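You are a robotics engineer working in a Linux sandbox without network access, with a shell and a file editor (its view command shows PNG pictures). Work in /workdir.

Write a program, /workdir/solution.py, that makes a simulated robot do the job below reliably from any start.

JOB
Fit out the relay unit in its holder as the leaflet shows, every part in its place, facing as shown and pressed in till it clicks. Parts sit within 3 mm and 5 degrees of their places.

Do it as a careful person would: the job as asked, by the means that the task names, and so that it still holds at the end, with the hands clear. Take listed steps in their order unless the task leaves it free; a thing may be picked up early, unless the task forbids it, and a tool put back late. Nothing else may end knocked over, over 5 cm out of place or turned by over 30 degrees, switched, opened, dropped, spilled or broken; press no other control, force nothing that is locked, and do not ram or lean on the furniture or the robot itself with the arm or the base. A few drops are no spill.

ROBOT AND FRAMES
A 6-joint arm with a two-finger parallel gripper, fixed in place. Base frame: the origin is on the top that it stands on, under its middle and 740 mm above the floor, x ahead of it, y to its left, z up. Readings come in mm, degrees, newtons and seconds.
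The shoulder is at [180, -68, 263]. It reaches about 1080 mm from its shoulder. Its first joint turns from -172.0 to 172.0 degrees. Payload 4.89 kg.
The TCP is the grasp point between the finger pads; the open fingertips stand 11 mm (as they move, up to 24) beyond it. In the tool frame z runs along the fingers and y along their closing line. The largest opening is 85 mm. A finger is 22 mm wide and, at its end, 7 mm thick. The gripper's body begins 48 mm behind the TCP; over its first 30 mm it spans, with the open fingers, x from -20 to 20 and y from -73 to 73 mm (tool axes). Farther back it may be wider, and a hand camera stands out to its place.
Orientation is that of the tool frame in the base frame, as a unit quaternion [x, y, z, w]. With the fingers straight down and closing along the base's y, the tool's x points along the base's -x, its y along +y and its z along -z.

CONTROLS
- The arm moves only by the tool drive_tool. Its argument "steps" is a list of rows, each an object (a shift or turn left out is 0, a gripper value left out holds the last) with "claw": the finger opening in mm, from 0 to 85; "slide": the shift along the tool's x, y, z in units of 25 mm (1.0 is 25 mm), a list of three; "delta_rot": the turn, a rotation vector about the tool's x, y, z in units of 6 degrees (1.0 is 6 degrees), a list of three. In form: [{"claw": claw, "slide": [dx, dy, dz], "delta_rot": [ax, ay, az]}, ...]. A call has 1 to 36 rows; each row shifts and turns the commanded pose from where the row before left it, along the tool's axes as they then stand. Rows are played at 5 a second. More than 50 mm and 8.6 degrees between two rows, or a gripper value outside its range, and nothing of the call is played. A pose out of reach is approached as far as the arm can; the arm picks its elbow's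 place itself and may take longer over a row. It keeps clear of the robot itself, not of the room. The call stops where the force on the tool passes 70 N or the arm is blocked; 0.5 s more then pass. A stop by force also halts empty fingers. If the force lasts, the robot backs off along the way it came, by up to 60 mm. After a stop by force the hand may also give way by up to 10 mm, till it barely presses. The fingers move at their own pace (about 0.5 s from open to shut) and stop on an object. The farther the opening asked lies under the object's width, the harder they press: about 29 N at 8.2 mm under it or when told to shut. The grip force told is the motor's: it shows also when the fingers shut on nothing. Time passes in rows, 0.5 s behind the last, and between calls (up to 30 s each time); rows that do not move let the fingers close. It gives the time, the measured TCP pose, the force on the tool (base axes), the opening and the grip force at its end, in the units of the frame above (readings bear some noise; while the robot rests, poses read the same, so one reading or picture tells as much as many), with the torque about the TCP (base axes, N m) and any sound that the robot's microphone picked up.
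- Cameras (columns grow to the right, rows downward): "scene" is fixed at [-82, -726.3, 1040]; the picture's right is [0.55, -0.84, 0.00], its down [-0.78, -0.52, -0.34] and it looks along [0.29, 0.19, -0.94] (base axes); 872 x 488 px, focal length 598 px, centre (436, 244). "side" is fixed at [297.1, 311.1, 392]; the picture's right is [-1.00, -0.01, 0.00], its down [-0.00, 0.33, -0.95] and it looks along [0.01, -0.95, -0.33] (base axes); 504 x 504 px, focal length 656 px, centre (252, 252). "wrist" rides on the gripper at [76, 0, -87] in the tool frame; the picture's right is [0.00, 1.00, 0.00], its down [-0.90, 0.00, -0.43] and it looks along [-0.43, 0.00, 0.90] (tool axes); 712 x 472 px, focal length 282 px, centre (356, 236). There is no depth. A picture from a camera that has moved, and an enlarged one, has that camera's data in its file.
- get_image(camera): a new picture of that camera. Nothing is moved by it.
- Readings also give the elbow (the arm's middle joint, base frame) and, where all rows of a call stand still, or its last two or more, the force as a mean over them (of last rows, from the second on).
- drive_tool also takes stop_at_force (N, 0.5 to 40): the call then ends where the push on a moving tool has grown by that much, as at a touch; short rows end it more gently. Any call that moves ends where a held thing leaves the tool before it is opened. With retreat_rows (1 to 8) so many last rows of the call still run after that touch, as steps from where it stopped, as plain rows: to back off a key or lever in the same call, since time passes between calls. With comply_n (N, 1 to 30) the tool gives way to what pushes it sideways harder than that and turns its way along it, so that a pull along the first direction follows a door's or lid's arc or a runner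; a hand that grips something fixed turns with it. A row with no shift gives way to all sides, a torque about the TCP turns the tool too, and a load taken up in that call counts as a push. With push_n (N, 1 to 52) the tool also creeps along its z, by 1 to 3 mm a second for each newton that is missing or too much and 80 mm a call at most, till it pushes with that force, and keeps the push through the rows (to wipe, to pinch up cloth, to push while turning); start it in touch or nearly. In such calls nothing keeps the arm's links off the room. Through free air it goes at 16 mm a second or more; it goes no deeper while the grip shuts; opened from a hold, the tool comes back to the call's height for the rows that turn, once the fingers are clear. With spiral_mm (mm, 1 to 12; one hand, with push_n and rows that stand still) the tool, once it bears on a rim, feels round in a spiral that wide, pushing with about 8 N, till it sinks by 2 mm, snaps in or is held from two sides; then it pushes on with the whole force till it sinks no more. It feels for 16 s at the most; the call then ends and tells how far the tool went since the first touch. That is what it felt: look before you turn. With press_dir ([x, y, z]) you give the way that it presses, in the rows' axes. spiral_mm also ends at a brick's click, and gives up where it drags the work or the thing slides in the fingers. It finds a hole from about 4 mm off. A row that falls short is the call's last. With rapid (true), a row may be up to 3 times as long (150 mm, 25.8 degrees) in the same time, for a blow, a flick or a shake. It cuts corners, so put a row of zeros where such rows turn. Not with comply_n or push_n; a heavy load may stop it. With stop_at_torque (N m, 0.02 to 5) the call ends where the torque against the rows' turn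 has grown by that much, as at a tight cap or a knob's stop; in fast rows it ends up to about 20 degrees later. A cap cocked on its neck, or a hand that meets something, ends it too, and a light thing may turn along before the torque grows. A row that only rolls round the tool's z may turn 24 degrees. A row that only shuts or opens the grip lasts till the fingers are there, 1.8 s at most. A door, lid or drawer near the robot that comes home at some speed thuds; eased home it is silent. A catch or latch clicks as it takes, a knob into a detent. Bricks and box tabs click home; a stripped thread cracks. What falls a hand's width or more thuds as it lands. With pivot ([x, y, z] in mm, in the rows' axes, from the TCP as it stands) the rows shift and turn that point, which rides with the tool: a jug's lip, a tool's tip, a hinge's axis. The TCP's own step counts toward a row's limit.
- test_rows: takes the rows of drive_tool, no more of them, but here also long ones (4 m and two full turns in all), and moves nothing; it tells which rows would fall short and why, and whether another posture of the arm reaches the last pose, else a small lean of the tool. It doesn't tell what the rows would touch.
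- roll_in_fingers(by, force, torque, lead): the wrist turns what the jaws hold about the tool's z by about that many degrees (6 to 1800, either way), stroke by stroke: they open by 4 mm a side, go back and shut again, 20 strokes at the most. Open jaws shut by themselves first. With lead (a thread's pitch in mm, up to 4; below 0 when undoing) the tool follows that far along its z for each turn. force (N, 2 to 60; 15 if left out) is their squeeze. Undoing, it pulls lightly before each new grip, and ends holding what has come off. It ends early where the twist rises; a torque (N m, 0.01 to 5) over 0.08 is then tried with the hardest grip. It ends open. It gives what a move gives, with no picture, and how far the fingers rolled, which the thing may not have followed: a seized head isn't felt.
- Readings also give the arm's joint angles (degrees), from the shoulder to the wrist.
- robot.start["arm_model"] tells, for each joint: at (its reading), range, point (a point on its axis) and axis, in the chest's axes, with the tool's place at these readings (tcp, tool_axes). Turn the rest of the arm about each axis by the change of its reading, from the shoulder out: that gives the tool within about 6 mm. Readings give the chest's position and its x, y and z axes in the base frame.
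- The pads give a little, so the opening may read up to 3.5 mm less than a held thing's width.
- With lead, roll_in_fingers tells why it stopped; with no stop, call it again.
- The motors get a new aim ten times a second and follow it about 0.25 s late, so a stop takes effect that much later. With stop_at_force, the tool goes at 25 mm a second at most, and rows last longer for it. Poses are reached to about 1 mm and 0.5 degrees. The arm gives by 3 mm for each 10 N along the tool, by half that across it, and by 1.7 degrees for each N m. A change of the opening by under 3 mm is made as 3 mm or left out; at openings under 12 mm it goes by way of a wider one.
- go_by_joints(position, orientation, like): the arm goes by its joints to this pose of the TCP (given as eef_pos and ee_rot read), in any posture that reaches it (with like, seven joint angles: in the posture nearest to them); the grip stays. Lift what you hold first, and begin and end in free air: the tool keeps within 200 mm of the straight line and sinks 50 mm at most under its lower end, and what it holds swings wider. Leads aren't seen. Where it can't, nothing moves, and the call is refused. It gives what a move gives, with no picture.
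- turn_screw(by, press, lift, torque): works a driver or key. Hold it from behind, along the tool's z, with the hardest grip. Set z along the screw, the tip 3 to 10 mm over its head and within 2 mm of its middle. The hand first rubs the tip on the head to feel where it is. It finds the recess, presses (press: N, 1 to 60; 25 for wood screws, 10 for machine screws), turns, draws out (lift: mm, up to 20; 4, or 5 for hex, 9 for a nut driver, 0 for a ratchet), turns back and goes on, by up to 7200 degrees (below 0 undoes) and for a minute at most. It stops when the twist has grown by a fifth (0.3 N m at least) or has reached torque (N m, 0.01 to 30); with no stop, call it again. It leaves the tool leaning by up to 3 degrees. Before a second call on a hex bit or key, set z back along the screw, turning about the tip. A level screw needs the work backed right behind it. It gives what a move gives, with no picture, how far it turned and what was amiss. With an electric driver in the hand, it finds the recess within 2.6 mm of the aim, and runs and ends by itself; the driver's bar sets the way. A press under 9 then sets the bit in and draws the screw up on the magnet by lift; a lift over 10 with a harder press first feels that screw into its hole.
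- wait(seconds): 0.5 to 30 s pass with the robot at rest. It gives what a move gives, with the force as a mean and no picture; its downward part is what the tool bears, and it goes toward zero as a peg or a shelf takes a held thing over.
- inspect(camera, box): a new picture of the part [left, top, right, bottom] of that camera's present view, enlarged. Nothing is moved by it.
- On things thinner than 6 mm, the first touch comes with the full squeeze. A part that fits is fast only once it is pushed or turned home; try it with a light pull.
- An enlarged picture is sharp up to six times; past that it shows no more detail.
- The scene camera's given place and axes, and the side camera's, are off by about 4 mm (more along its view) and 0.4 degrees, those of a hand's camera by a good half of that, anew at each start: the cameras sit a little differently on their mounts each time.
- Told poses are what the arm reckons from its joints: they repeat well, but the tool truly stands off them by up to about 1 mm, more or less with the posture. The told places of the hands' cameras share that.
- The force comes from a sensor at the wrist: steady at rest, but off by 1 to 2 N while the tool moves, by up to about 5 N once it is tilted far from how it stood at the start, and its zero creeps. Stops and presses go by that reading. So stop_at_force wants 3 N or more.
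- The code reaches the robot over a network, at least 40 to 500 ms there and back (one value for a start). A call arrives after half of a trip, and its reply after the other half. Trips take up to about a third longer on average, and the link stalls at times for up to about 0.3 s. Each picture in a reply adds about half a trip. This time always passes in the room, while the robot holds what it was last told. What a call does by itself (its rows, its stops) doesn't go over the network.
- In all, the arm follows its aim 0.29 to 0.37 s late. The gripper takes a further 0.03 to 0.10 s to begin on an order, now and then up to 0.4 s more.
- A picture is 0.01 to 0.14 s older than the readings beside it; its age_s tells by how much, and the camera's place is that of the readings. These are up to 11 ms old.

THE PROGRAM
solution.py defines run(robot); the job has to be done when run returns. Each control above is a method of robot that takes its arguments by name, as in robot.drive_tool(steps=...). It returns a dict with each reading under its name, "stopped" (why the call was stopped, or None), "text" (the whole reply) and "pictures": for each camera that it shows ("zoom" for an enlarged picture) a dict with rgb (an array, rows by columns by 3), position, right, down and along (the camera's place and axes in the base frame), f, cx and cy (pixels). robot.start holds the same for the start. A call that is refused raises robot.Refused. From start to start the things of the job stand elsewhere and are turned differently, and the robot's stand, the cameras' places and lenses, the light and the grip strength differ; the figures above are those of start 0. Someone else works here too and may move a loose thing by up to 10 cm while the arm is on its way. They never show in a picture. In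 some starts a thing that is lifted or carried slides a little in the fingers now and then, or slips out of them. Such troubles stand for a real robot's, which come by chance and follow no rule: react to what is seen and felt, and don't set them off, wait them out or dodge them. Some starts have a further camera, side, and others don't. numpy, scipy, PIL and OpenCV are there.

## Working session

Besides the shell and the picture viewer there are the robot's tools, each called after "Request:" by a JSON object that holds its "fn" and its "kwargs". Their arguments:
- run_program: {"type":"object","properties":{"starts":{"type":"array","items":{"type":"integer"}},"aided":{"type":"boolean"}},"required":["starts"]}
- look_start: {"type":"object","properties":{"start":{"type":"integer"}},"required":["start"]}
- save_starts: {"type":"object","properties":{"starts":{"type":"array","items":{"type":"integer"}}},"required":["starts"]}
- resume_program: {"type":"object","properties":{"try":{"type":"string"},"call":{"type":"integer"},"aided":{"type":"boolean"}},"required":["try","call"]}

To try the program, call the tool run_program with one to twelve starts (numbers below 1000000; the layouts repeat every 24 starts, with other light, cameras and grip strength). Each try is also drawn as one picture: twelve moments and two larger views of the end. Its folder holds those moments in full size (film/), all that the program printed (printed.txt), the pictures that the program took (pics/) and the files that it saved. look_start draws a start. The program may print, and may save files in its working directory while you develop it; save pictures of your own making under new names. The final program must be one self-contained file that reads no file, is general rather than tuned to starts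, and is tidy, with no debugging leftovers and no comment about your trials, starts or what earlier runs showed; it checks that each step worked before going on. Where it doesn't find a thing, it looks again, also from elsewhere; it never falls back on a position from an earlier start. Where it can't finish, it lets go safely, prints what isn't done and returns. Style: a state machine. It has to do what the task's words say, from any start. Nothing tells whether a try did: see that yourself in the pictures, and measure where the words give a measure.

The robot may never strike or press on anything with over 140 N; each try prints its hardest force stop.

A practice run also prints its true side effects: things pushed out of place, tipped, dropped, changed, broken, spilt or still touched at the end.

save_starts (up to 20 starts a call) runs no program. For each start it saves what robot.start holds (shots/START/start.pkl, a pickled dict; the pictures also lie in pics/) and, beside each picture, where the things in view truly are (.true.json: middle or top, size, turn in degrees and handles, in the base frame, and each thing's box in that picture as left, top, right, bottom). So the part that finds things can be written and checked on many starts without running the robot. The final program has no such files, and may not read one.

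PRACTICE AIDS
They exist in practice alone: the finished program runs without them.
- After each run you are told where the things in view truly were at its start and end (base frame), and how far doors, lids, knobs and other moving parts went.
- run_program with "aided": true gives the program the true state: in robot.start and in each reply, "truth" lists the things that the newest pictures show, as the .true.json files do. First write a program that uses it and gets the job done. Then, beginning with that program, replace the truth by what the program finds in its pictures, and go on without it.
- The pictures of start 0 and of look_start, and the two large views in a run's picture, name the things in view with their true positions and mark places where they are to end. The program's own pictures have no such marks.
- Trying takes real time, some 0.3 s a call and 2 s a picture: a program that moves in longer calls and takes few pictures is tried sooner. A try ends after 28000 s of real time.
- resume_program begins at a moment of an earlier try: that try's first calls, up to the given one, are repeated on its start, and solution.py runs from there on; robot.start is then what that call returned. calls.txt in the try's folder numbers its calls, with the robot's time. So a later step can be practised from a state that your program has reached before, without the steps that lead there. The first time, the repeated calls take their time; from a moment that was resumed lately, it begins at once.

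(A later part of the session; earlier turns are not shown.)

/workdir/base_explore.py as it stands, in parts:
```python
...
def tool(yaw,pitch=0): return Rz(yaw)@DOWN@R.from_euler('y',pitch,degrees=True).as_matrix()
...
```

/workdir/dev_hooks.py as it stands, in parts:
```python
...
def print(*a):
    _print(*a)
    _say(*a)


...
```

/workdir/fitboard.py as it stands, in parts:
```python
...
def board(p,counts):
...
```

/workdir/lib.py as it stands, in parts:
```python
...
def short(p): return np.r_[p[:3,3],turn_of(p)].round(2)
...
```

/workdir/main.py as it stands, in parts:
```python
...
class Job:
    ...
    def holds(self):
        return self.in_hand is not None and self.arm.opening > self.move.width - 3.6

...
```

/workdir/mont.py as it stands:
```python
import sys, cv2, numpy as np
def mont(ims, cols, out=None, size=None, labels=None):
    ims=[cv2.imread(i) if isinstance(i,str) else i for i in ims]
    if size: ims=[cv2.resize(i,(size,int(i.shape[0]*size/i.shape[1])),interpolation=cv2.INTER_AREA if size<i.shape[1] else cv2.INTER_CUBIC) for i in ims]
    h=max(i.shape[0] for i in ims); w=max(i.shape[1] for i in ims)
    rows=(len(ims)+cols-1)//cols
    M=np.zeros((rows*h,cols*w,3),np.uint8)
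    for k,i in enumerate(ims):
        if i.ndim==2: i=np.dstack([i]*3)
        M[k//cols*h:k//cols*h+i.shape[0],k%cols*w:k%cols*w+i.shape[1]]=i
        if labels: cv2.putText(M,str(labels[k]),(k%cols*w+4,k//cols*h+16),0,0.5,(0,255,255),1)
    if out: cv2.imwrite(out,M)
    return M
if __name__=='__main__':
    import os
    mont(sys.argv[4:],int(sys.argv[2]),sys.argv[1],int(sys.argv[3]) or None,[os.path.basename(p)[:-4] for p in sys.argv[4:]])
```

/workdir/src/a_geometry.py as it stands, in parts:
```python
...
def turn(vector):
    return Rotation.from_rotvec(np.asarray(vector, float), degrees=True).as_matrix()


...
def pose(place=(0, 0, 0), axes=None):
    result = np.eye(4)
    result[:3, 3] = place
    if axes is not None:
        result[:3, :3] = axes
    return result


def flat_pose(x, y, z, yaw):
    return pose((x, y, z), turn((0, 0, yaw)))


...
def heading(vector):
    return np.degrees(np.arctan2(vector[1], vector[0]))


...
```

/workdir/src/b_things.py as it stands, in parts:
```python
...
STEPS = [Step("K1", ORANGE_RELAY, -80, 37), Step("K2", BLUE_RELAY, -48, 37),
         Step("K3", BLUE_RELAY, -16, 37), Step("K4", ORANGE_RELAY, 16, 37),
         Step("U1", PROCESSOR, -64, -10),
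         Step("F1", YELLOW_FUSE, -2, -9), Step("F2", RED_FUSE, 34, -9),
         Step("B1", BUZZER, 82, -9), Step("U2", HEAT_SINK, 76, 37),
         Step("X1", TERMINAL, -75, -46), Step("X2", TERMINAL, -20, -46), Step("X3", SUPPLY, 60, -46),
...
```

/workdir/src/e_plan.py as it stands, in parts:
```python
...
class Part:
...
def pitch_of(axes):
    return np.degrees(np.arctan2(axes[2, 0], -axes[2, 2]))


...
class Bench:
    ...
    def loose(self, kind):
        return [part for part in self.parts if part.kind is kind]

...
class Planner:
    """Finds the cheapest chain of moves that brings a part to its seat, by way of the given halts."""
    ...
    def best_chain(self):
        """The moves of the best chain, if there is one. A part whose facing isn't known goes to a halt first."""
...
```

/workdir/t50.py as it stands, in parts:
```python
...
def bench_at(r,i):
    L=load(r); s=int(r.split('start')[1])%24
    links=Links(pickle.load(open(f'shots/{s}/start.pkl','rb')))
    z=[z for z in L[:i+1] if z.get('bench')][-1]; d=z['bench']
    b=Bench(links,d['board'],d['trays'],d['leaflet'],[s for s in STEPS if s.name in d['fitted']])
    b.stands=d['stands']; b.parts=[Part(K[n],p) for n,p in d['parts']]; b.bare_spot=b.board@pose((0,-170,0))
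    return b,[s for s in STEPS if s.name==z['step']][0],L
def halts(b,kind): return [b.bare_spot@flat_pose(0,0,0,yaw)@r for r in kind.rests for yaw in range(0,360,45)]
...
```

```bash
cd /workdir && cat > t63.py <<'E'
from t50 import *
b,st,L=bench_at('039_start207',52)
part=b.loose(st.kind)[0]; part.facing_known=True
print([short(r) for r in st.kind.rests])
for flip in (0,180):
    part.place=part.place@flat_pose(0,0,0,flip)
    p=Planner(b,part,b.board@st.seat,halts(b,st.kind)); print(flip,part.place[2,:3],np.isfinite(p.costs).sum(axis=1))
    for e in (0,1):
        ok=sorted({int(p.owners[g]) for g in np.flatnonzero(np.isfinite(p.costs[e]))})
        print(e,[(round(p.holds[k].width),int(np.sign(p.holds[k].axes[:,1].sum())),round(pitch_of(p.places[e][:3,:3]@p.holds[k].axes))) for k in ok if p.holds[k].width==19])
    for m in p.best_chain(): print(m.ends,round(pitch_of(m.pick)),round(pitch_of(m.put)),m.width,m.tool[:3,3])
E
python3 t63.py
```

```text
[array([ 0. ,  9.5,  2.7, 90. ,  0. ,  0. ]), array([-9.5,  0. ,  9.5,  0. , 90. ,  0. ]), array([ -0.,   0.,  19.,   0., 180.,   0.]), array([  9.5,   0. ,   9.5,   0. , -90. ,   0. ]), array([  0. ,  -9.5,   2.7, -90. ,   0. ,   0. ])]
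0 [-0. -1.  0.] [ 249 4619  465  464  249  473  464  468  247  480 3479 6080 5626 5941 3397 6091 5664 5979 3813 5330 4187 5291 3813 5330 4187 5291 3397 6091 5664 5979 3479 6080 5626 5941  464  468  247  480  465
  464  249  473]
0 [(19, -1, -30), (19, -1, -25), (19, -1, -20), (19, -1, -15), (19, -1, -10), (19, -1, -5), (19, -1, 0), (19, -1, 5), (19, -1, 10), (19, -1, 15), (19, -1, 20), (19, -1, 25), (19, -1, 30), (19, -1, 35), (19, -1, 40), (19, -1, 45), (19, -1, 50), (19, -1, 55), (19, -1, 60), (19, 1, 0), (19, 1, 5), (19, 1, -5), (19, -1, 0), (19, -1, 5), (19, -1, -5)]
1 [(19, 1, -30), (19, 1, -25), (19, 1, -20), (19, 1, -15), (19, 1, -10), (19, 1, -5), (19, 1, 0), (19, 1, 5), (19, 1, 10), (19, 1, 15), (19, 1, 20), (19, 1, 25), (19, 1, 30), (19, 1, 35), (19, 1, 40), (19, 1, 45), (19, 1, 50), (19, 1, 55), (19, 1, 60), (19, -1, -30), (19, -1, -25), (19, -1, -20), (19, -1, -15), (19, -1, -10), (19, -1, -5), (19, -1, 0), (19, -1, 5), (19, -1, 10), (19, -1, 15), (19, -1, 20), (19, -1, 25), (19, -1, 30), (19, -1, 35), (19, -1, 40), (19, -1, 45), (19, -1, 50), (19, -1, 55)]
    plan 25.3 42 [(1, 60, -90)]
(0, np.int64(1)) 60 -30 19.0 [  0.   -20.07  29.52]
180 [0. 1. 0.] [ 249 4619  465  464  249  473  464  468  247  480 3479 6080 5626 5941 3397 6091 5664 5979 3813 5330 4187 5291 3813 5330 4187 5291 3397 6091 5664 5979 3479 6080 5626 5941  464  468  247  480  465
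  464  249  473]
0 [(19, 1, -30), (19, 1, -25), (19, 1, -20), (19, 1, -15), (19, 1, -10), (19, 1, -5), (19, 1, 0), (19, 1, 5), (19, 1, 10), (19, 1, 15), (19, 1, 20), (19, 1, 25), (19, 1, 30), (19, 1, 35), (19, 1, 40), (19, 1, 45), (19, 1, 50), (19, 1, 55), (19, 1, 60), (19, 1, -5), (19, 1, 0), (19, 1, 5), (19, -1, -5), (19, -1, 0), (19, -1, 5)]
1 [(19, 1, -30), (19, 1, -25), (19, 1, -20), (19, 1, -15), (19, 1, -10), (19, 1, -5), (19, 1, 0), (19, 1, 5), (19, 1, 10), (19, 1, 15), (19, 1, 20), (19, 1, 25), (19, 1, 30), (19, 1, 35), (19, 1, 40), (19, 1, 45), (19, 1, 50), (19, 1, 55), (19, 1, 60), (19, -1, -30), (19, -1, -25), (19, -1, -20), (19, -1, -15), (19, -1, -10), (19, -1, -5), (19, -1, 0), (19, -1, 5), (19, -1, 10), (19, -1, 15), (19, -1, 20), (19, -1, 25), (19, -1, 30), (19, -1, 35), (19, -1, 40), (19, -1, 45), (19, -1, 50), (19, -1, 55)]
```

```bash
cd /workdir && cat > t63.py <<'E'
from t50 import *
import lib
from multiprocessing import Pool
lib._say=lambda *a:None
b0,st,L=bench_at('039_start207',52)
def one(a):
    most,lean,name=a; lib.MOST_PITCH=most; b=b0
    part=b.loose(st.kind)[0]; part=Part(part.kind,part.place@flat_pose(0,0,0,180)); part.facing_known=True
    b=copy(b); b.parts=[p for p in b.parts if p.kind is not st.kind]+[part]
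    if name=='F1': b.fitted=b.fitted[:-1]
    s=[s for s in STEPS if s.name==name][0]
    H=halts(b,st.kind)+([b.bare_spot@flat_pose(0,0,0,yaw)@pose(axes=turn((-lean,0,0))) for yaw in range(0,360,45)] if lean is not None else [])
    p=Planner(b,part,b.board@s.seat,H)
    return a,[(int(m.ends[1]),round(pitch_of(m.pick)),round(pitch_of(m.put)),round(heading(m.pick[:3,1])-90),m.tool[:3,3].round(1).tolist(),m.pick_opening) for m in p.best_chain()]
if __name__=='__main__':
    for r in Pool(2).map(one,[(64,None,'F1'),(66,None,'F1'),(66,None,'F2'),(71,None,'F2'),(64,2.9,'F2'),(64,3.5,'F2'),(66,5,'F2'),(69,8,'F2')],1): print(r)
E
python3 t63.py
```

```text
((64, None, 'F1'), [])
((66, None, 'F1'), [(1, 65, -25, -90, [0.0, 18.8, 31.8], 24)])
((66, None, 'F2'), [(1, 65, -25, -90, [0.0, 18.8, 31.8], 24)])
((71, None, 'F2'), [(1, 65, -25, -90, [0.0, 18.8, 31.8], 24)])
((64, 2.9, 'F2'), [(45, 60, -33, -90, [0.0, 20.1, 29.5], 24), (1, 0, 0, 45, [-0.0, 0.0, 33.3], 14)])
((64, 3.5, 'F2'), [])
((66, 5, 'F2'), [(1, 65, -25, -90, [0.0, 18.8, 31.8], 24)])
((69, 8, 'F2'), [(1, 65, -25, -90, [0.0, 18.8, 31.8], 24)])
```

```bash
cd /workdir && ls && cat build.sh && grep -n "MOST_PITCH" -r src main.py && wc -l src/*.py main.py
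```

```text
__pycache__
ba.pkl
ba.py
ba2.py
base_explore.py
board.pkl
brief.sh
build.sh
cal.pkl
chk.py
dev_hooks.py
dots.pkl
ed.py
far.pkl
fitboard.py
fitdims.py
fitparts.py
fitparts2.py
g108.pkl
guardplaces.pkl
guardset.pkl
inhand.py
lg.py
lib.py
m0.npy
main.py
mont.py
old
overs.pkl
parts0.pkl
parts1.pkl
pics
runs
shots
show.py
solution.py
src
start0
stats.py
stats2.py
t1.py
t10.py
t11.py
t12.py
t13.py
t14.py
t15.py
t16.py
t17.py
t18.py
t19.py
t2.py
t20.py
t21.py
t22.py
t23.py
t24.py
t25.py
t26.py
t27.py
t28.py
t29.py
t3.py
t30.py
t31.py
t32.py
t33.py
t34.py
t35.py
t36.py
t37.py
t38.py
t4.py
t40.py
t41.pkl
t41.py
t42.py
t43.py
t44.py
t45.py
t46.py
t47.py
t48.py
t49.py
t5.py
t50.py
t51.py
t52.py
t53.py
t54.py
t55.py
t56.py
t57.py
t58.py
t59.py
t6.py
t60.py
t61.py
t62.py
t63.py
t7.py
t8.py
t9.py
v
x_job.py
x_lift.py
x_survey.py
#!/bin/bash
# usage: build.sh main.py [final]
cd /workdir
if [ "$2" = final ]; then cat src/[a-e]_*.py $1 | grep -v '  # dev$' > solution.py
else cat src/[a-e]_*.py $1 dev_hooks.py > solution.py; fi
python3 -m py_compile solution.py && wc -l solution.py
src/e_plan.py:8:LEAST_PITCH, MOST_PITCH = -33, 64
src/e_plan.py:154:        if not LEAST_PITCH < pitch_of(tool) < MOST_PITCH or abs(tool[2, 1]) > 0.55:
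  312 src/a_geometry.py
  175 src/b_things.py
  436 src/c_vision.py
  208 src/d_arm.py
  241 src/e_plan.py
  555 main.py
 1927 total
```

```bash
cd /workdir && cat src/e_plan.py
```

```text
# --------------------------------------------------------------------------------------
# What is known of the bench, and choosing grasps and views on it
# --------------------------------------------------------------------------------------

CLEAR_HEIGHT = 60.0
LEAST_PITCH, MOST_PITCH = -33, 64

# Room for the hand, ample or tight: the jaws' play round a part, the margins to the side and
# below, and the cost of making do with it.
ROOMS = (9.0, 2, 2.0, 0.0), (5.0, 1, 0.9, 4.0)


class Part:
    def __init__(self, kind, place):
        self.kind, self.place, self.facing_known = kind, place, not kind.rack

    @property
    def body(self):
        return self.place, self.kind.shape

    @property
    def middle(self):
        return carry(self.place, self.kind.shape.middle)

    @property
    def heights(self):
        return carry(self.place, self.kind.shape.corners)[:, 2]

    @property
    def stands(self):
        return self.place[2, 2] > 0.95

    @property
    def lies_flat(self):
        return np.ptp(self.heights) < 8


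def pitch_of(axes):
    return np.degrees(np.arctan2(axes[2, 0], -axes[2, 2]))


def opened(width, play):
    return round(max(width + play, 13.0))


def underside(axes, *openings):
    """Points on the hand's lower side, from the TCP, as high up as things on the bench reach."""
    found = []
    for opening in openings:
        shape = hand_shape(round(opening))
        found += [shape.points[np.minimum(shape.left @ axes[2], shape.right @ axes[2]) < -0.2],
                  shape.spots[shape.facing @ axes[2] < -0.2]]
    points = np.concatenate(found) @ axes.T
    return points[points[:, 2] < points[:, 2].min() + CLEAR_HEIGHT].astype(np.float32)


class Hold:
    """The jaws at one turn round a part: the tool's axes and the places that it may have, in the
    part's frame, so that the pads lie on the part's body and on nothing else of it. A round
    body touches the pads along a line, and they have to reach well past that."""

    def __init__(self, kind, axis, box, side, angle):
        closing, on_a_line = side * np.eye(3)[axis], kind.is_round and axis < 2
        middle, half = box.mean(axis=1), np.diff(box, axis=1)[:, 0] / 2
        pointing = turn(closing * angle) @ np.eye(3)[axis - 1]
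        self.axes, self.width = np.c_[np.cross(closing, pointing), closing, pointing], 2 * half[axis]
        spread, rim = (half * UP, 3.0) if on_a_line else (half, 0.5)
        face = np.insert(np.mgrid[-7:8, -7:8].reshape(2, -1).T / 7.5, axis, 0, axis=1) * spread @ self.axes
        points = (kind.shape.points - middle) @ self.axes
        proud = points[np.abs(points[:, 1]) > half[axis] + 0.7]
        places, costs = [], []
        for offset in range(-12, 13, 3):
            stop = proud[np.abs(proud[:, 0] - offset) < 12, 2].min(initial=np.inf) - 1.8
            depths = np.arange(min(face[:, 2].max() + 2 * rim, points[:, 2].min() + 18.5, stop), face[:, 2].min(), -0.75)
            covered = (np.abs(face[:, 0] - offset) < 11 - rim) & (face[:, 2] < depths[:, None] - rim)
            for depth, area in zip(depths, covered.mean(axis=1) * 4 * np.prod(half) / half[axis]):
                if area > 8:
                    places.append(middle + self.axes @ (offset, 0, depth - fingertip(self.width)))
                    costs.append(self.width / 10 + 100 / area + (offset / 6) ** 2)
        self.places, self.costs = np.reshape(places, (-1, 3)), np.array(costs)


@lru_cache(maxsize=None)
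def holds_of(kind):
    holds = [Hold(kind, axis, box, side, angle)
             for (axis, box), side, angle in product(kind.grips, (1, -1), range(0, 360, 5)) if np.ptp(box[axis]) < 70]
    return [hold for hold in holds if len(hold.costs)]


class Move:
    """Taking a part with the tool at 'tool' in its frame, and putting it at the goal. ends are
    the numbers of the two places in the planner's list."""

    def __init__(self, planner, grasp, ends):
        hold = planner.holds[planner.owners[grasp]]
        self.grasp, self.ends, self.last = grasp, ends, ends[1] == 1
        self.tool, self.width, self.goal = pose(planner.spots[grasp], hold.axes), hold.width, planner.places[ends[1]]
        self.pick, self.put = (planner.places[end] @ self.tool for end in ends)
        self.pick_opening, self.release_opening = (opened(hold.width, planner.plays[end, grasp]) for end in ends)


class Bench:
    """The places of the board, the trays, the leaflet, the fuse stand and the loose parts.
    setbacks are the tool poses at which a grasp has failed."""

    def __init__(self, links, board, trays, leaflet, fitted):
        self.links, self.board, self.trays, self.leaflet = links, board, trays, leaflet
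        self.fitted, self.parts, self.stands, self.setbacks, self.bare_spot = fitted, [], [], [], None

    def loose(self, kind):
        return [part for part in self.parts if part.kind is kind]

    def missing(self, kind):
        return sum(step.kind is kind for step in STEPS if step not in self.fitted) - len(self.loose(kind))

    def bodies(self, but=None):
        seated = [(self.board @ step.seat, step.kind.shape) for step in self.fitted]
        return seated + [part.body for part in self.parts if part is not but]

    def is_free(self, kind, place):
        """Whether a part can be at this place: not sunk into the table, the board or another part."""
        gaps = (gap((place, kind.shape), body) for body in [(self.board, BOARD_SLAB), *self.bodies()])
        return lowest(place, kind.shape) > -3.5 and all(room > -2.5 for room in gaps)

    def is_parked(self, part):
        return self.bare_spot is not None and apart(part.place, self.bare_spot)[0] < 30

    def search_spots(self, first, staggered):
        """Points on the table from over which the whole bench shows; the nearest to 'first' lead."""
        columns, rows = (range(-480, 481, 240), (0, -250)) if staggered else (range(-360, 361, 240), (110, -130))
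        spots = [tray[:3, 3] for tray in self.trays] + list(carry(self.board, list(product(columns, rows, [0]))))
        if first is not None:
            spots = sorted([first, *spots], key=lambda spot: np.linalg.norm(spot - first))
        return [spot * (1, 1, 0) for spot in spots if np.hypot(*(spot - self.links.shoulder)[:2]) > 200]

    def relief(self, but=None):
        fixed = [(self.board, BOARD_BODY), (self.leaflet, LEAFLET)] + [(tray, TRAY) for tray in self.trays]
        return Relief(self.board[:3, 3], fixed + [(stand, FUSE_STAND) for stand in self.stands] + self.bodies(but))

    def spares_leaflet(self, tool):
        """Whether the wrist and the upper hand keep off the leaflet; the relief answers for the fingers."""
        back, (stand,) = inverse(self.leaflet), LEAFLET.solids
        hand, wrist = carry(back @ tool, hand_shape(WIDEST // 2).points[::4]), carry(back, self.links.posture(tool)[2:])
        return stand.depth(hand[hand[:, 2] > 40]).max() < 0 and stand.depth(wrist).max() < -60

    def strain(self, tool):
        """What it costs to have the tool there; infinite if the arm can't, or would meet the leaflet."""
        return self.links.strain(tool) if self.spares_leaflet(tool) else np.inf

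    def effort(self, tool):
        """What it costs to work with the tool there, and to come down to there from above."""
        if not LEAST_PITCH < pitch_of(tool) < MOST_PITCH or abs(tool[2, 1]) > 0.55:
            return np.inf
        lean = abs(pitch_of(tool)) / 20 + 5 * abs(tool[2, 1]) + max(0.0, tool[:3, 0] @ self.board[:3, 1])
        failures = sum(np.all(np.abs(tool - setback) < (0.2, 0.2, 0.2, 15)) for setback in self.setbacks)
        return lean + 5 * failures + max(self.strain(tool), self.strain(shifted(tool, CLEAR_HEIGHT * UP)))

    def vantages(self, target, distance, pitch=25, side=0, unlike=()):
        """Tool poses from which the camera sees the target, the best first. side turns the camera's
        place round the target, from the board's front; unlike are views to differ from."""
        ways = []
        for swerve, lean in product(range(-150, 181, 30), range(-45, 46, 10)):
            tool = viewpoint(target, heading(self.board[:3, 1]) + side + swerve, lean, distance)
            sight = unit((tool @ CAMERA_ON_TOOL)[:3, 3] - target)
            sameness = sum(max(0.0, sight @ unit(view.eye - target) - 0.88) for view in unlike)
            ways.append((abs(swerve) / 35 + abs(pitch - lean) / 15 + 60 * sameness + self.strain(tool), tool))
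        return [tool for cost, tool in sorted(ways, key=lambda way: way[0]) if np.isfinite(cost)]


class Planner:
    """Finds the cheapest chain of moves that brings a part to its seat, by way of the given halts."""

    A_MOVE = 6.0

    def __init__(self, bench, part, seat, halts=()):
        self.bench, self.part, self.places = bench, part, [part.place, seat, *halts]
        self.holds, self.relief = holds_of(part.kind), bench.relief(part)
        self.reliefs = [self.relief.widened(side) for _, side, _, _ in ROOMS]
        self.owners = np.concatenate([np.full(len(hold.costs), k) for k, hold in enumerate(self.holds)])
        self.spots = np.concatenate([hold.places for hold in self.holds])
        self.own_costs = self.A_MOVE + np.concatenate([hold.costs for hold in self.holds])
        table = [np.concatenate([self.rate(place, hold, place is seat) for hold in self.holds], axis=1) for place in self.places]
        self.costs, self.plays = np.moveaxis(table, 1, 0)

    def rate(self, place, hold, seated):
        """The cost of each of the hold's grasps on the part at this place, and the jaws' play there."""
        costs, plays = result = np.full((2, len(hold.costs)), np.inf, np.float32)
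        axes, spots = place[:3, :3] @ hold.axes, carry(place, hold.places).astype(np.float32)
        effort = self.bench.effort(pose(spots[hold.costs.argmin()], axes))
        if seated:
            effort += max(0.0, abs(pitch_of(axes)) - 30) / 4 + (0 if abs(axes[2, 1]) < 0.1 else np.inf)
        for relief, (play, _, below, cost) in zip(self.reliefs, ROOMS) if np.isfinite(effort) else ():
            play = min(play, 6.0) if seated else play
            fitting = np.isinf(costs) & (relief.headroom(spots, underside(axes, hold.width, opened(hold.width, play))) > below)
            costs[fitting], plays[fitting] = effort + cost, play
        return result

    def best_chain(self):
        """The moves of the best chain, if there is one. A part whose facing isn't known goes to a halt first."""
        left = np.full(len(self.places), np.inf)
        for _ in range(5):
            left[:2] = np.inf, 0
            onward = self.costs + left[:, None]
            left = (self.costs + self.own_costs + onward.min(axis=0)).min(axis=1)
        chain, here = [], 0
        while here != 1:
            first = 1 if chain or self.part.facing_known else 2
            totals = self.costs[here] + self.own_costs + onward[first:].min(axis=0, initial=np.inf)
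            if np.isinf(totals.min()):
                return []
            goal = first + onward[first:, totals.argmin()].argmin()
            chain.append(Move(self, totals.argmin(), (here, goal)))
            here = goal
        _say('plan', round(left[0], 1), len(self.places), [(int(m.ends[1]), round(pitch_of(m.pick)), round(heading(m.pick[:3, 1]) - 90)) for m in chain])  # dev
        return chain

    def bar(self, end, grasp):
        """Rules out this turn of the jaws at one of the places."""
        self.costs[end, self.owners == self.owners[grasp]] = np.inf

    def drags(self):
        """For a part that the jaws can't get round: the tool's pose with the shut fingers on the
        part, and the shift that draws it to where they can; the best first."""
        part, ways = self.part, []
        for yaw, length in product(range(0, 360, 30), (9, 18, 30)):
            way = np.outer(np.arange(3, length + 1, 3), turn((0, 0, yaw))[:, 0])
            if self.relief.headroom(way[1:], carry(part.place, part.kind.shape.points)).min() > -2:
                cost = min((self.rate(shifted(part.place, way[-1]), hold, False)[0] + hold.costs).min() for hold in self.holds)
                ways.append((min(cost, 50) - length / 10, way))
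        own = Relief(part.middle, [part.body])
        for _, way in sorted(ways, key=lambda way: way[0]):
            tools = []
            for yaw, pitch, aside in product(range(0, 360, 15), range(-30, 31, 15), (0, 1, 2)):
                points, spot = underside(tool_axes(yaw, pitch), 0), part.middle + aside * way[0]
                tip = points[points[:, 2] < points[:, 2].min() + 0.3].mean(axis=0)
                tool = pose((*spot[:2], own.at(spot)) - tip, tool_axes(yaw, pitch))
                if self.reliefs[-1].headroom(tool[:3, 3] + np.r_[0 * way[:1], way], points).min() > 0.3:
                    tools.append((aside + self.bench.effort(tool) + self.bench.effort(shifted(tool, way[-1])), tool))
            yield from ((tool, way[-1]) for cost, tool in sorted(tools, key=lambda option: option[0])[:3] if np.isfinite(cost))
```

```bash
cd /workdir && cat main.py
```

```text
# --------------------------------------------------------------------------------------
# The job
# --------------------------------------------------------------------------------------

SEEN, SEEN_AFAR, SURELY_SEEN = 0.45, 0.5, 0.58
PUSHES = (15, 25, 35, 45)
SIDES = (0, -70, 70)
TRIES_A_STEP, TRIES_A_GRASP = 36, 3
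KINDS = sorted(dict.fromkeys(step.kind for step in STEPS), key=lambda kind: -kind.shape.radius)


class State(Enum):
    FIND_UNIT = auto()
    STAND_BACK = auto()
    OVERVIEW = auto()
    MEASURE = auto()
    SURVEY = auto()
    CHOOSE = auto()
    SEARCH = auto()
    READ_RATING = auto()
    FIND_ROOM = auto()
    DRAG = auto()
    APPROACH = auto()
    GRASP = auto()
    CARRY = auto()
    SET_DOWN = auto()
    ALIGN = auto()
    TURN_OVER = auto()
    PRESS = auto()
    RELEASE = auto()
    TAMP = auto()
    RECOVER = auto()
    LEAVE = auto()
    END = auto()


# Where to go on after trouble in a state; from all others it is RECOVER.
AFTER_TROUBLE = {State.FIND_UNIT: State.STAND_BACK, State.STAND_BACK: State.FIND_UNIT,
                 State.OVERVIEW: State.FIND_UNIT, State.MEASURE: State.OVERVIEW,
                 State.SURVEY: State.SURVEY, State.SEARCH: State.SURVEY, State.LEAVE: State.END}


def surround(place, shape, margin):
    """Points round the shape, for framing a picture."""
    corners = carry(place, shape.corners)
    return np.concatenate([corners + margin * np.array([x, y, 0]) for x, y in rectangle(2, 2)])


def square(middle, side):
    return middle + np.c_[rectangle(side, side), np.zeros(4)]


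class Job:
    """The state machine. Each state is the method of that name, and returns the next state."""

    def __init__(self, robot):
        self.robot, self.arm = robot, Arm(robot)
        self.fitted, self.tries, self.patience, self.clicks = [], 0, 0, 0
        self.rough_board = self.bench = None
        self.part = self.seat = self.move = self.in_hand = self.gripped = self.last_seen = None

    def run(self):
        state = State.FIND_UNIT
        while state is not State.END:
            _say('>>', state.name, STEPS[min(len(self.fitted), len(STEPS) - 1)].name)  # dev
            try:
                state = getattr(self, state.name.lower())()
            except (Trouble, self.robot.Refused) as trouble:
                print(f"Trouble in {state.name}: {trouble}")
                self.tries += 1
                state = AFTER_TROUBLE.get(state, State.RECOVER)
            if self.tries >= TRIES_A_STEP and state is not State.END:
                state = State.LEAVE
        if len(self.fitted) < len(STEPS):
            print("Not done:", ", ".join(f"{step.kind.name} at {step.name}" for step in STEPS[len(self.fitted):]))

    @property
    def step(self):
        return STEPS[len(self.fitted)]

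    @property
    def attempt(self):
        """0, 1 or 2, as the tries for the step run out."""
        return min(2, 3 * self.tries // TRIES_A_STEP)

    # ---- Moving and looking ----

    def raised(self, tool, level=CLEAR_HEIGHT):
        """The tool pose, lifted till the hand and its load are above the level, and above the part that is due."""
        bottom = lowest(tool, hand_shape(round(self.arm.opening)))
        if self.in_hand is not None:
            bottom = min(bottom, lowest(tool @ self.in_hand, self.part.kind.shape))
        elif self.part is not None:
            level = max(level, self.part.heights.max() + 10)
        return shifted(tool, UP * max(0.0, level - bottom))

    def route(self, target):
        """Up, across and down to the target; higher where the load would dip as it turns."""
        ends = self.raised(self.arm.place), self.raised(target)
        dip = max(self.raised(tool, CLEAR_HEIGHT - 3)[2, 3] - tool[2, 3] for tool in self.arm.links.path(*ends, 90.0, 15.0))
        return *(shifted(end, dip * UP) for end in ends), target

    def passable(self, *stations):
        poses = self.arm.way(stations)
        return all(map(self.bench.spares_leaflet, poses[1:])) and self.arm.can_go(poses)

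    def go(self, *stations, **options):
        if not self.arm.move(*stations, **options):
            self.tries += TRIES_A_STEP // 3 * self.arm.knocked
            raise Trouble(self.arm.reply["stopped"] or "the arm fell short")

    def look(self, points):
        view = self.arm.look(points, self.bench.bodies(but=self.part))
        _tag(bench=_dump(self.bench), step=self.step.name, opening=self.arm.opening, mount=self.arm.mount, cast=self.arm.cast, in_hand=self.in_hand, board=self.bench.board, place=self.part and self.part.place)  # dev
        return view

    def see(self, points, distance, **wishes):
        """Goes to where the camera sees the points, and takes a picture of them."""
        for tool in self.bench.vantages(points.mean(axis=0), distance, **wishes)[:12]:
            if self.passable(*self.route(tool)):
                self.go(*self.route(tool))
                return self.look(points)
        raise Trouble("no way to a viewpoint")

    # ---- Finding things ----

    def find_unit(self):
        """Seeks the board from afar, with the fixed camera and the hand's."""
        table = pose(self.arm.links.shoulder * (1, 1, 0))
        views = View(self.robot.get_image(camera="scene")["pictures"]["scene"]), self.arm.look()
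        score, self.rough_board = best_first(Sweep([view], table, (950, 950), 6, 140).best(BOARD_AFAR, np.eye(4), 1)[0]
                                             for view in views)[0]
        _say('afar', score, _short(self.rough_board))  # dev
        if score < SEEN_AFAR:
            raise Trouble("the relay unit isn't to be seen")
        return State.OVERVIEW

    def stand_back(self):
        """Warily draws the hand up and in, and turns it, which changes what both cameras see."""
        arm = self.arm
        self.tries += TRIES_A_STEP // 6
        outward = (arm.place[:3, 3] - arm.links.shoulder) * (1, 1, 0)
        spot = arm.place[:3, 3] - unit(outward) * np.clip(np.linalg.norm(outward) - 400, 0, 120)
        spot[2] = min(spot[2] + 100, 520)
        for swerve in (70, -140, 0):
            tool = pose(spot, tool_axes(heading(arm.place[:3, 1]) - 90 + swerve, 15))
            if arm.can_go(arm.way([tool])):
                arm.move(tool, opening=12, stop_at_force=15)
                break
        return State.FIND_UNIT

    def overview(self):
        """Goes high over the board, and finds the trays and the leaflet from there."""
        arm, board = self.arm, self.rough_board
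        above = viewpoint(board[:3, 3], heading(board[:3, 1]), 15 - 10 * (self.tries % 3), 550)
        swing = arm.links.swing(above[:3, 3]) - arm.links.swing(arm.place[:3, 3])
        high = shifted(arm.place, UP * max(0.0, 320 - arm.place[2, 3]))
        for share in (0, 0.2, 0.35, 0.5, 0.75):
            if arm.can_go(arm.way((arm.links.swung(high, share * swing), above))):
                self.go(arm.links.swung(high, share * swing), above, opening=12)
                break
        view = arm.look()
        _tag(tag='over')  # dev
        score, board = Sweep([view], board, (80, 80), 3, 140).best(BOARD_AFAR, np.eye(4), 1)[0]
        scores, trays = zip(*Sweep([view], board, (450, 250), 6, 170).best(TRAY_AFAR, np.eye(4), 2, (-90, 90)))
        _say('board', score, 'trays', scores)  # dev
        if min(score, *scores) < SEEN_AFAR:
            raise Trouble("the relay unit and both trays don't show")
        arm.cast = view.cast = colour_cast(view, trays)
        view.blockers += [(board, BOARD_BODY)] + [(tray, TRAY_AFAR) for tray in trays]
        _, leaflet = Sweep([view], board @ pose((0, 190, 0)), (200, 90), 4, 220).best(LEAFLET_FOOT, np.eye(4), 1, (-30, 30))[0]
        _say('leaflet', _short(inverse(board) @ leaflet))  # dev
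        self.bench = Bench(arm.links, board, trays, leaflet, self.fitted)
        return State.MEASURE

    def measure(self):
        """Looks at the board from several sides, for its exact place and the camera's."""
        bench, views = self.bench, []
        for along, side, pitch, distance in ((0, 0, 25, 260), (-50, 0, -5, 160), (50, -90, -12, 170),
                                             (-40, -90, 20, 170), (0, -140, 15, 200)):
            tool = viewpoint(carry(bench.board, (along, 0, 25)), heading(bench.board[:3, 1]) + side, pitch, distance)
            if self.passable(*self.route(tool)):
                self.go(*self.route(tool))
                views.append(self.look(surround(bench.board, BOARD, 6)))
        if len(views) < 3:
            raise Trouble("too few views of the board")
        board, mount = calibrate(views, bench.board)
        _say('board', _short(board), 'mount', _short(mount), 'cast', self.arm.cast, len(views), support(views, BOARD, board))  # dev
        if support(views, BOARD, board) < 0.5:
            raise Trouble("the sockets don't show clearly")
        bench.board, self.arm.mount = board, mount
        return State.SURVEY

    def survey(self):
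        """Looks at each tray from nearer, and notes its place and what stands in it."""
        bench, sweeps = self.bench, []
        self.part, bench.parts = None, []
        for tray in sorted(bench.trays, key=lambda tray: -np.linalg.norm(tray[:2, 3])):
            view = self.see(carry(tray, TRAY.corners * (1.05, 1.05, 3)), 400, side=SIDES[self.attempt])
            _, tray = pinpoint([view], TRAY_AFAR, tray, 18, 6)
            sweeps.append(Sweep([view], flat_pose(*tray[:2, 3], 0, heading(tray[:3, 0])), (105, 130), 2, 75))
            _say('tray', _short(tray))  # dev
        bench.trays = [sweep.centre for sweep in sweeps]
        for kind in KINDS:
            for score, place in self.sightings(sweeps, kind, [shifted(kind.upright, TRAY_FLOOR * UP)]):
                in_full_view = any(sweep.views[0].shows(carry(place, kind.shape.corners)).all() for sweep in sweeps)
                if score > SEEN_AFAR and in_full_view and bench.missing(kind) and bench.is_free(kind, place):
                    bench.parts.append(Part(kind, kind.handiest(place, bench.board)))
                    _say('found', kind.name, round(score, 2), _short(bench.parts[-1].place))  # dev
        stands = [pinpoint(sweep.views, FUSE_STAND, sweep.best(FUSE_STAND, pose(TRAY_FLOOR * UP), 1)[0][1], 9) for sweep in sweeps]
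        _say('stand', [round(score, 2) for score, _ in stands])  # dev
        bench.stands = [stand for score, stand in stands if score > SEEN]
        return State.CHOOSE

    def sightings(self, sweeps, kind, rests):
        """The (merit, place) at which the sweeps' pictures may show a part of this kind, the best first."""
        roughs = best_first((score, rough, sweep) for sweep, rest in product(sweeps, rests)
                            for score, rough in sweep.best(kind.shape, rest, 4) if score > 0.3 and self.bench.is_free(kind, rough))
        return best_first(pinpoint(sweep.views, kind.shape, rough, 9, spins=(0, 180)) for _, rough, sweep in roughs[:12])

    def search(self):
        """Looks for a part of the kind that is due: where it was last, then farther off."""
        kind, examined, self.part = self.step.kind, [], None
        for spot in self.bench.search_spots(self.last_seen, self.attempt == 1):
            with suppress(Trouble):
                for near in self.scan(kind, spot):
                    if all(np.linalg.norm((near - other)[:2]) > 15 for other in examined):
                        examined.append(near)
                        if self.examine(kind, near):
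                            return State.CHOOSE
        self.tries += TRIES_A_STEP // 3
        raise Trouble(f"no {kind.name} is to be seen")

    def scan(self, kind, spot):
        """Looks at the bench round a spot; returns the points on which the part may lie, the likeliest first."""
        view = self.see(square(spot, 280), 380, pitch=15, side=SIDES[self.attempt])
        _tag(tag='search')  # dev
        floors = [TRAY_FLOOR] + [SOCKET_RIM] * bool(np.linalg.norm(spot - self.bench.board[:3, 3]) < 260)
        rests = [shifted(rest, floor * UP) for floor in floors for rest in [kind.upright, *kind.rests]]
        found = self.sightings([Sweep([view], pose(spot), (180, 180), 2, 80)], kind, rests)
        _say('search', [(round(m, 2), carry(p, kind.shape.middle).round()) for m, p in found if m > 0.3])  # dev
        return [np.r_[carry(place, kind.shape.middle)[:2], lowest(place, kind.shape)] for score, place in found if score > 0.3]

    def examine(self, kind, near):
        """Looks at a spot from three sides, and notes the part if it lies there."""
        views, points = [], square(near + 10 * UP, 2 * kind.shape.radius + 40)
        for pitch, side in ((11, 0), (-15, -60), (-15, 60)):
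            views.append(self.see(points, 170 + kind.shape.radius, pitch=pitch, side=side, unlike=views))
            _tag(tag='close', near=near)  # dev
        for _, place in locate(views, kind, near):
            if self.bench.is_free(kind, place):
                score, place = polish(views, kind.shape, place)
                _say('close', round(score, 2), _short(place), place[2, :3], lowest(place, kind.shape))  # dev
                found = score > (SEEN if kind is GUARD else SURELY_SEEN)
                if found:
                    self.bench.parts.append(Part(kind, kind.handiest(place, self.bench.board)))
                return found
        return False

    def find_room(self):
        """Finds a bare stretch of the table in front of the board, on which to turn a part over."""
        patch = np.moveaxis(np.mgrid[-55:56:2.5, -55:56:2.5, 0:1], 0, -1)[:, :, 0]
        for along in (0, -80, 80):
            spot = self.bench.board @ pose((along, -170, 0))
            unevenness = clutter(self.see(carry(spot, square(np.zeros(3), 120)), 260), carry(spot, patch))
            _say('clutter', unevenness)  # dev
            if unevenness < 1.5:
                self.bench.bare_spot = spot
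                return State.CHOOSE
        raise Trouble("the table in front of the board isn't bare")

    def forget_part(self, near):
        self.bench.parts.remove(self.part)
        self.part, self.in_hand, self.last_seen = None, None, near

    # ---- Taking a part ----

    def choose(self):
        """Picks the part for the step that is due, and the next move for it."""
        bench, kind = self.bench, self.step.kind
        self.seat = bench.board @ self.step.seat
        if bench.missing(kind):
            return State.SEARCH
        self.tries += 1
        for self.part in sorted(bench.loose(kind), key=lambda part: (not part.stands, apart(part.place, bench.board)[0])):
            top_shows = self.part.stands or (bench.is_parked(self.part) and self.part.place[2, 2] > -0.5)
            if top_shows and not self.part.facing_known:
                return State.READ_RATING
            if self.part.stands and self.plan(halts=()):
                return State.APPROACH
        if bench.bare_spot is None:
            return State.FIND_ROOM
        halts = [bench.bare_spot @ flat_pose(0, 0, 0, yaw) @ rest for rest in kind.rests for yaw in range(0, 360, 45)]
        return State.APPROACH if self.plan(halts) else State.DRAG

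    def plan(self, halts):
        """Takes up the first move of the best chain that the arm can go through with, if there is any."""
        planner = Planner(self.bench, self.part, self.seat, halts)
        for chain in islice(iter(planner.best_chain, []), 40):
            for move in chain:
                if not self.passable(*self.route(move.pick), self.raised(move.pick, 90), self.raised(move.put, 90), move.put):
                    planner.bar(move.ends[0 if self.passable(*self.route(move.put)) else 1], move.grasp)
                    break
            else:
                self.move = chain[0]
                _say('grasp', self.part.kind.name, _short(self.part.place), 'pitch', round(pitch_of(self.move.pick)), round(pitch_of(self.move.put)), 'yaw', round(heading(self.move.pick[:3, 1]) - 90), 'w', self.move.width, 'z', _short(self.move.tool)[:3], 'last', self.move.last, 'goal up', self.move.goal[2, :3], 'chain', len(chain))  # dev
                return True
        return False

    def drag(self):
        """Draws a part that the jaws can't get round into the open, with the shut fingers on its top."""
        arm, part = self.arm, self.part
        for tool, shift in islice(Planner(self.bench, part, self.seat).drags(), 20):
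            if self.passable(*self.route(tool), shifted(tool, shift)):
                _say('drag', _short(tool), round(pitch_of(tool)), shift)  # dev
                self.go(*self.route(shifted(tool, 10 * UP)), opening=0)
                if arm.touch(shifted(tool, -3 * UP), 3):
                    arm.push(4, [STILL] * 2 + rows_along(arm.links.path(arm.place, shifted(arm.place, shift), 3)))
                arm.move(self.raised(arm.place))
                self.forget_part(part.middle + shift)
                return State.SEARCH
        self.forget_part(part.middle)
        self.tries += TRIES_A_STEP // 3
        raise Trouble(f"no way to get at the {part.kind.name}")

    def confirm(self, view):
        """Corrects the part's place by the picture; tells whether it was nearly right."""
        part, kind = self.part, self.part.kind
        _, place = pinpoint([view], kind.shape, part.place, 10, spins=(0, 180) if len(kind.spins) == 1 else (0,))
        score, place = polish([view], kind.shape, place)
        place = kind.turned_like(place, part.place)
        _say('hover', round(score, 2), _short(inverse(part.place) @ place))  # dev
        if score < SEEN:
            self.forget_part(part.middle)
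            raise Trouble(f"the {kind.name} isn't where it was")
        distance, angle = apart(part.place, place)
        part.place = place
        return distance < 4 and angle < 6

    def read_rating(self):
        """Looks at a fuse's top, as only the rating on it tells which way the fuse faces."""
        part = self.part
        wishes = {} if part.stands else {"pitch": -40, "side": heading(part.place[:3, 2]) - heading(-self.bench.board[:3, 1])}
        views, side = [], 0
        while not side and len(views) < 3:
            views.append(self.see(surround(*part.body, 16), 160, unlike=views, **wishes))
            self.confirm(views[-1])
            side = nought_side(views[-1], part.place)
            _say('nought', side)  # dev
        if side < 0:
            part.place = part.place @ flat_pose(0, 0, 0, 180)
        part.facing_known = True
        return State.CHOOSE

    def approach(self):
        """Hovers over the part and makes sure of its place."""
        self.go(*self.route(self.raised(self.part.place @ self.move.tool)), opening=self.move.pick_opening)
        return State.GRASP if self.confirm(self.look(surround(*self.part.body, 16))) else State.CHOOSE

    def grasp(self):
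        """Lowers the fingers round the part (round a flat one, till they touch the floor), checks
        that it is between them, and shuts them."""
        arm, part, shape = self.arm, self.part, self.part.kind.shape
        tool = part.place @ self.move.tool
        self.go(self.raised(tool), shifted(tool, 25 * UP))
        arm.move(tool, step=8, stop_at_force=8)
        down = arm.is_at(tool, 3.0)
        if down and part.lies_flat:
            arm.touch(shifted(tool, -4 * UP), 3)
        view = self.look(surround(*part.body, 6))
        place = fit([view], shape, part.place, (1, 1, 0.2, 0.2, 0.2, 2), (1.0, 0.7, 0.5), pose(part.middle))
        _say('at', round(merit([view], shape, place), 2), _short(inverse(part.place) @ place), 'tool off', _short(inverse(place @ self.move.tool) @ arm.place))  # dev
        if not down or merit([view], shape, place) < 0.8 * SEEN:
            self.give_up_grasp(f"the {part.kind.name} isn't between the fingers")
        part.place, in_hand = place, inverse(arm.place) @ place
        arm.grip(0)
        if not -3.6 < arm.opening - self.move.width < 1.5:
            arm.grip(self.move.pick_opening)
            self.give_up_grasp(f"the grip on the {part.kind.name} is amiss")
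        self.in_hand, self.gripped = in_hand, in_hand
        self.clicks, self.patience = arm.clicks, self.tries + TRIES_A_GRASP
        return State.CARRY

    def give_up_grasp(self, reason):
        self.bench.setbacks.append(self.move.pick)
        self.forget_part(self.part.middle)
        raise Trouble(reason)

    def holds(self):
        return self.in_hand is not None and self.arm.opening > self.move.width - 3.6

    def check_grip(self):
        if not self.holds():
            raise Trouble(f"the {self.part.kind.name} slipped from the fingers")

    def carry(self):
        _mishap(self)  # dev
        self.go(*self.route(self.raised(self.move.goal @ inverse(self.in_hand))), step=30)
        self.check_grip()
        return State.ALIGN if self.move.last else State.SET_DOWN

    def sight_in_hand(self, points):
        """Measures the part in the fingers, in a picture that shows the points too."""
        arm, shape = self.arm, self.part.kind.shape
        view = self.look(np.r_[surround(arm.place @ self.in_hand, shape, 8), points])
        share, place = find_in_hand(view, shape, arm.place, self.gripped)
        _say('held', round(share, 2), (carry(inverse(arm.place) @ place, shape.middle) - carry(self.gripped, shape.middle)).round(1), turn_of(inverse(arm.place) @ place @ inverse(self.gripped)).round(1))  # dev
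        self.in_hand = inverse(arm.place) @ place
        view.blockers.append((place, shape))
        return view

    def let_go(self, place):
        """Opens the fingers, with the part at this place, and rises clear of it."""
        self.arm.grip(self.move.release_opening)
        self.part.place, self.in_hand = place, None
        self.arm.move(self.raised(self.arm.place, CLEAR_HEIGHT + 5))

    def lower_onto(self, place):
        """Lowers the part till it touches down at the place."""
        tool = place @ inverse(self.in_hand)
        self.arm.move(self.raised(tool), shifted(tool, 8 * UP), step=15)
        self.arm.touch(shifted(tool, -UP), 3)

    def set_down(self):
        """Puts the part on the table, to take it anew with a better grasp."""
        self.sight_in_hand(np.empty((0, 3)))
        self.lower_onto(self.move.goal)
        self.check_grip()
        _say('down', _short(inverse(self.move.goal) @ self.arm.place @ self.in_hand))  # dev
        self.let_go(self.move.goal)
        return State.CHOOSE

    # ---- Fitting it ----

    def sight_socket(self):
        """Measures the part in the fingers and the board under it; returns the tool's pose that seats the part."""
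        view = self.sight_in_hand(carry(self.seat, square(5 * UP, 75)))
        board = fit([view], BOARD, self.bench.board, (0.7, 0.7, 0.3, 0.05, 0.05, 0.2), (1.2, 0.8, 0.5), self.seat)
        _say('board', round(support([view], BOARD, board), 2), _short(inverse(self.seat) @ board @ self.step.seat))  # dev
        self.seat = board @ self.step.seat
        return self.seat @ inverse(self.in_hand)

    def align(self):
        """Brings the part's foot just over its socket."""
        arm, tool = self.arm, self.sight_socket()
        if not arm.move(self.raised(tool), shifted(tool, (self.step.depth + 8) * UP), step=15, stop_at_force=8):
            if arm.touched and self.part.kind is GUARD:
                return State.TURN_OVER
            raise Trouble(f"the {self.part.kind.name} doesn't get to its socket")
        self.check_grip()
        arm.settle(shifted(self.sight_socket(), (self.step.depth + 4) * UP))
        return State.PRESS

    def turn_over(self):
        """The guard looks the same either way up, but meets the relays if its closed side is down.
        It is then put back, to be turned over."""
        self.put_back()
        self.part.place = self.part.place @ GUARD.flips[0]
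        return State.CHOOSE

    def clicked(self):
        return self.arm.clicks > self.clicks

    def press(self):
        """Feels for the socket, then pushes harder by stages till the part clicks or slides in the fingers."""
        arm = self.arm
        tool = self.seat @ inverse(self.in_hand)
        arm.touch(shifted(tool, -UP), 4)
        _say('touch', _short(inverse(self.seat) @ arm.place @ self.in_hand))  # dev
        for force in PUSHES:
            if self.clicked() or arm.place[2, 3] < tool[2, 3] - 1.5:
                break
            self.check_grip()
            arm.push(force)
            _say('push', force, _short(inverse(self.seat) @ arm.place @ self.in_hand))  # dev
            if force > 20 and arm.place[2, 3] > tool[2, 3] + 4.5 and not self.clicked():
                arm.push(force, spiral_mm=4)
                print(self.step.name, 'spiral', _short(inverse(self.seat) @ arm.place @ self.in_hand))  # dev
                if arm.place[2, 3] > tool[2, 3] + 4.5 and not self.clicked():
                    raise Trouble(f"the {self.part.kind.name} didn't enter its socket")
        return State.RELEASE

    def release(self):
        """Eases the push, lets go, and looks at how the part sits."""
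        shape = self.part.kind.shape
        self.arm.push(2)
        self.let_go(self.seat)
        view = self.look(surround(self.seat, shape, 10))
        place = fit([view], shape, self.seat, (0.4, 0.4, 3, 1, 1, 1), (2, 1.5, 1.0, 0.7, 0.5))
        seen, (distance, angle) = support([view], shape, place) > SURELY_SEEN, apart(place, self.seat)
        _say('seated', round(support([view], shape, place), 2), _short(inverse(self.seat) @ place))  # dev
        if not seen and not self.clicked():
            self.forget_part(self.seat[:3, 3])
            raise Trouble(f"the {self.step.kind.name} doesn't stand in its socket")
        return self.step_done() if self.clicked() and not (seen and (distance > 2 or angle > 4)) else State.TAMP

    def tamp(self):
        """Presses on the part's top with the shut fingers, till it clicks."""
        arm, kind = self.arm, self.part.kind
        tool = pose(carry(self.seat, kind.top) + fingertip(0) * UP, tool_axes(heading(self.seat[:3, 1])))
        self.go(*self.route(self.raised(tool, CLEAR_HEIGHT + 5)), opening=0)
        arm.touch(shifted(tool, -UP), 4, step=3)
        for force in PUSHES:
            arm.push(force)
            _say('tamp', force, arm.place[2, 3] - tool[2, 3])  # dev
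            if self.clicked() and arm.place[2, 3] < tool[2, 3] + 1:
                break
        home = self.clicked() or abs(arm.place[2, 3] - tool[2, 3]) < 1
        arm.move(self.raised(arm.place, CLEAR_HEIGHT + 5))
        if not home:
            self.forget_part(self.seat[:3, 3])
            raise Trouble(f"the {kind.name} doesn't click in")
        return self.step_done()

    def step_done(self):
        self.forget_part(None)
        self.fitted.append(self.step)
        self.tries, self.bench.setbacks = 0, []
        return State.CHOOSE if len(self.fitted) < len(STEPS) else State.LEAVE

    # ---- When something has gone wrong, and the end ----

    def recover(self):
        """Goes on from what the hand now holds. A part that keeps giving trouble is put back and found anew."""
        if self.in_hand is not None:
            self.arm.grip(0)
            if self.clicked():
                return State.RELEASE
            if self.holds() and self.tries < self.patience:
                return State.CARRY
            if self.holds():
                self.put_back()
            self.forget_part((self.arm.place @ self.gripped)[:3, 3])
        self.arm.move(self.raised(self.arm.place))
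        return State.CHOOSE

    def put_back(self):
        """Lets go of the part: in its socket if it has clicked, else where it was taken from."""
        if not self.clicked():
            self.arm.move(self.raised(self.arm.place))
            self.lower_onto(self.part.place)
        self.let_go(self.part.place)

    def leave(self):
        """Empties the hand and takes it away."""
        if self.holds():
            self.put_back()
        self.arm.move(self.raised(self.arm.place, 150))
        return State.END


def run(robot):
    Job(robot).run()
```

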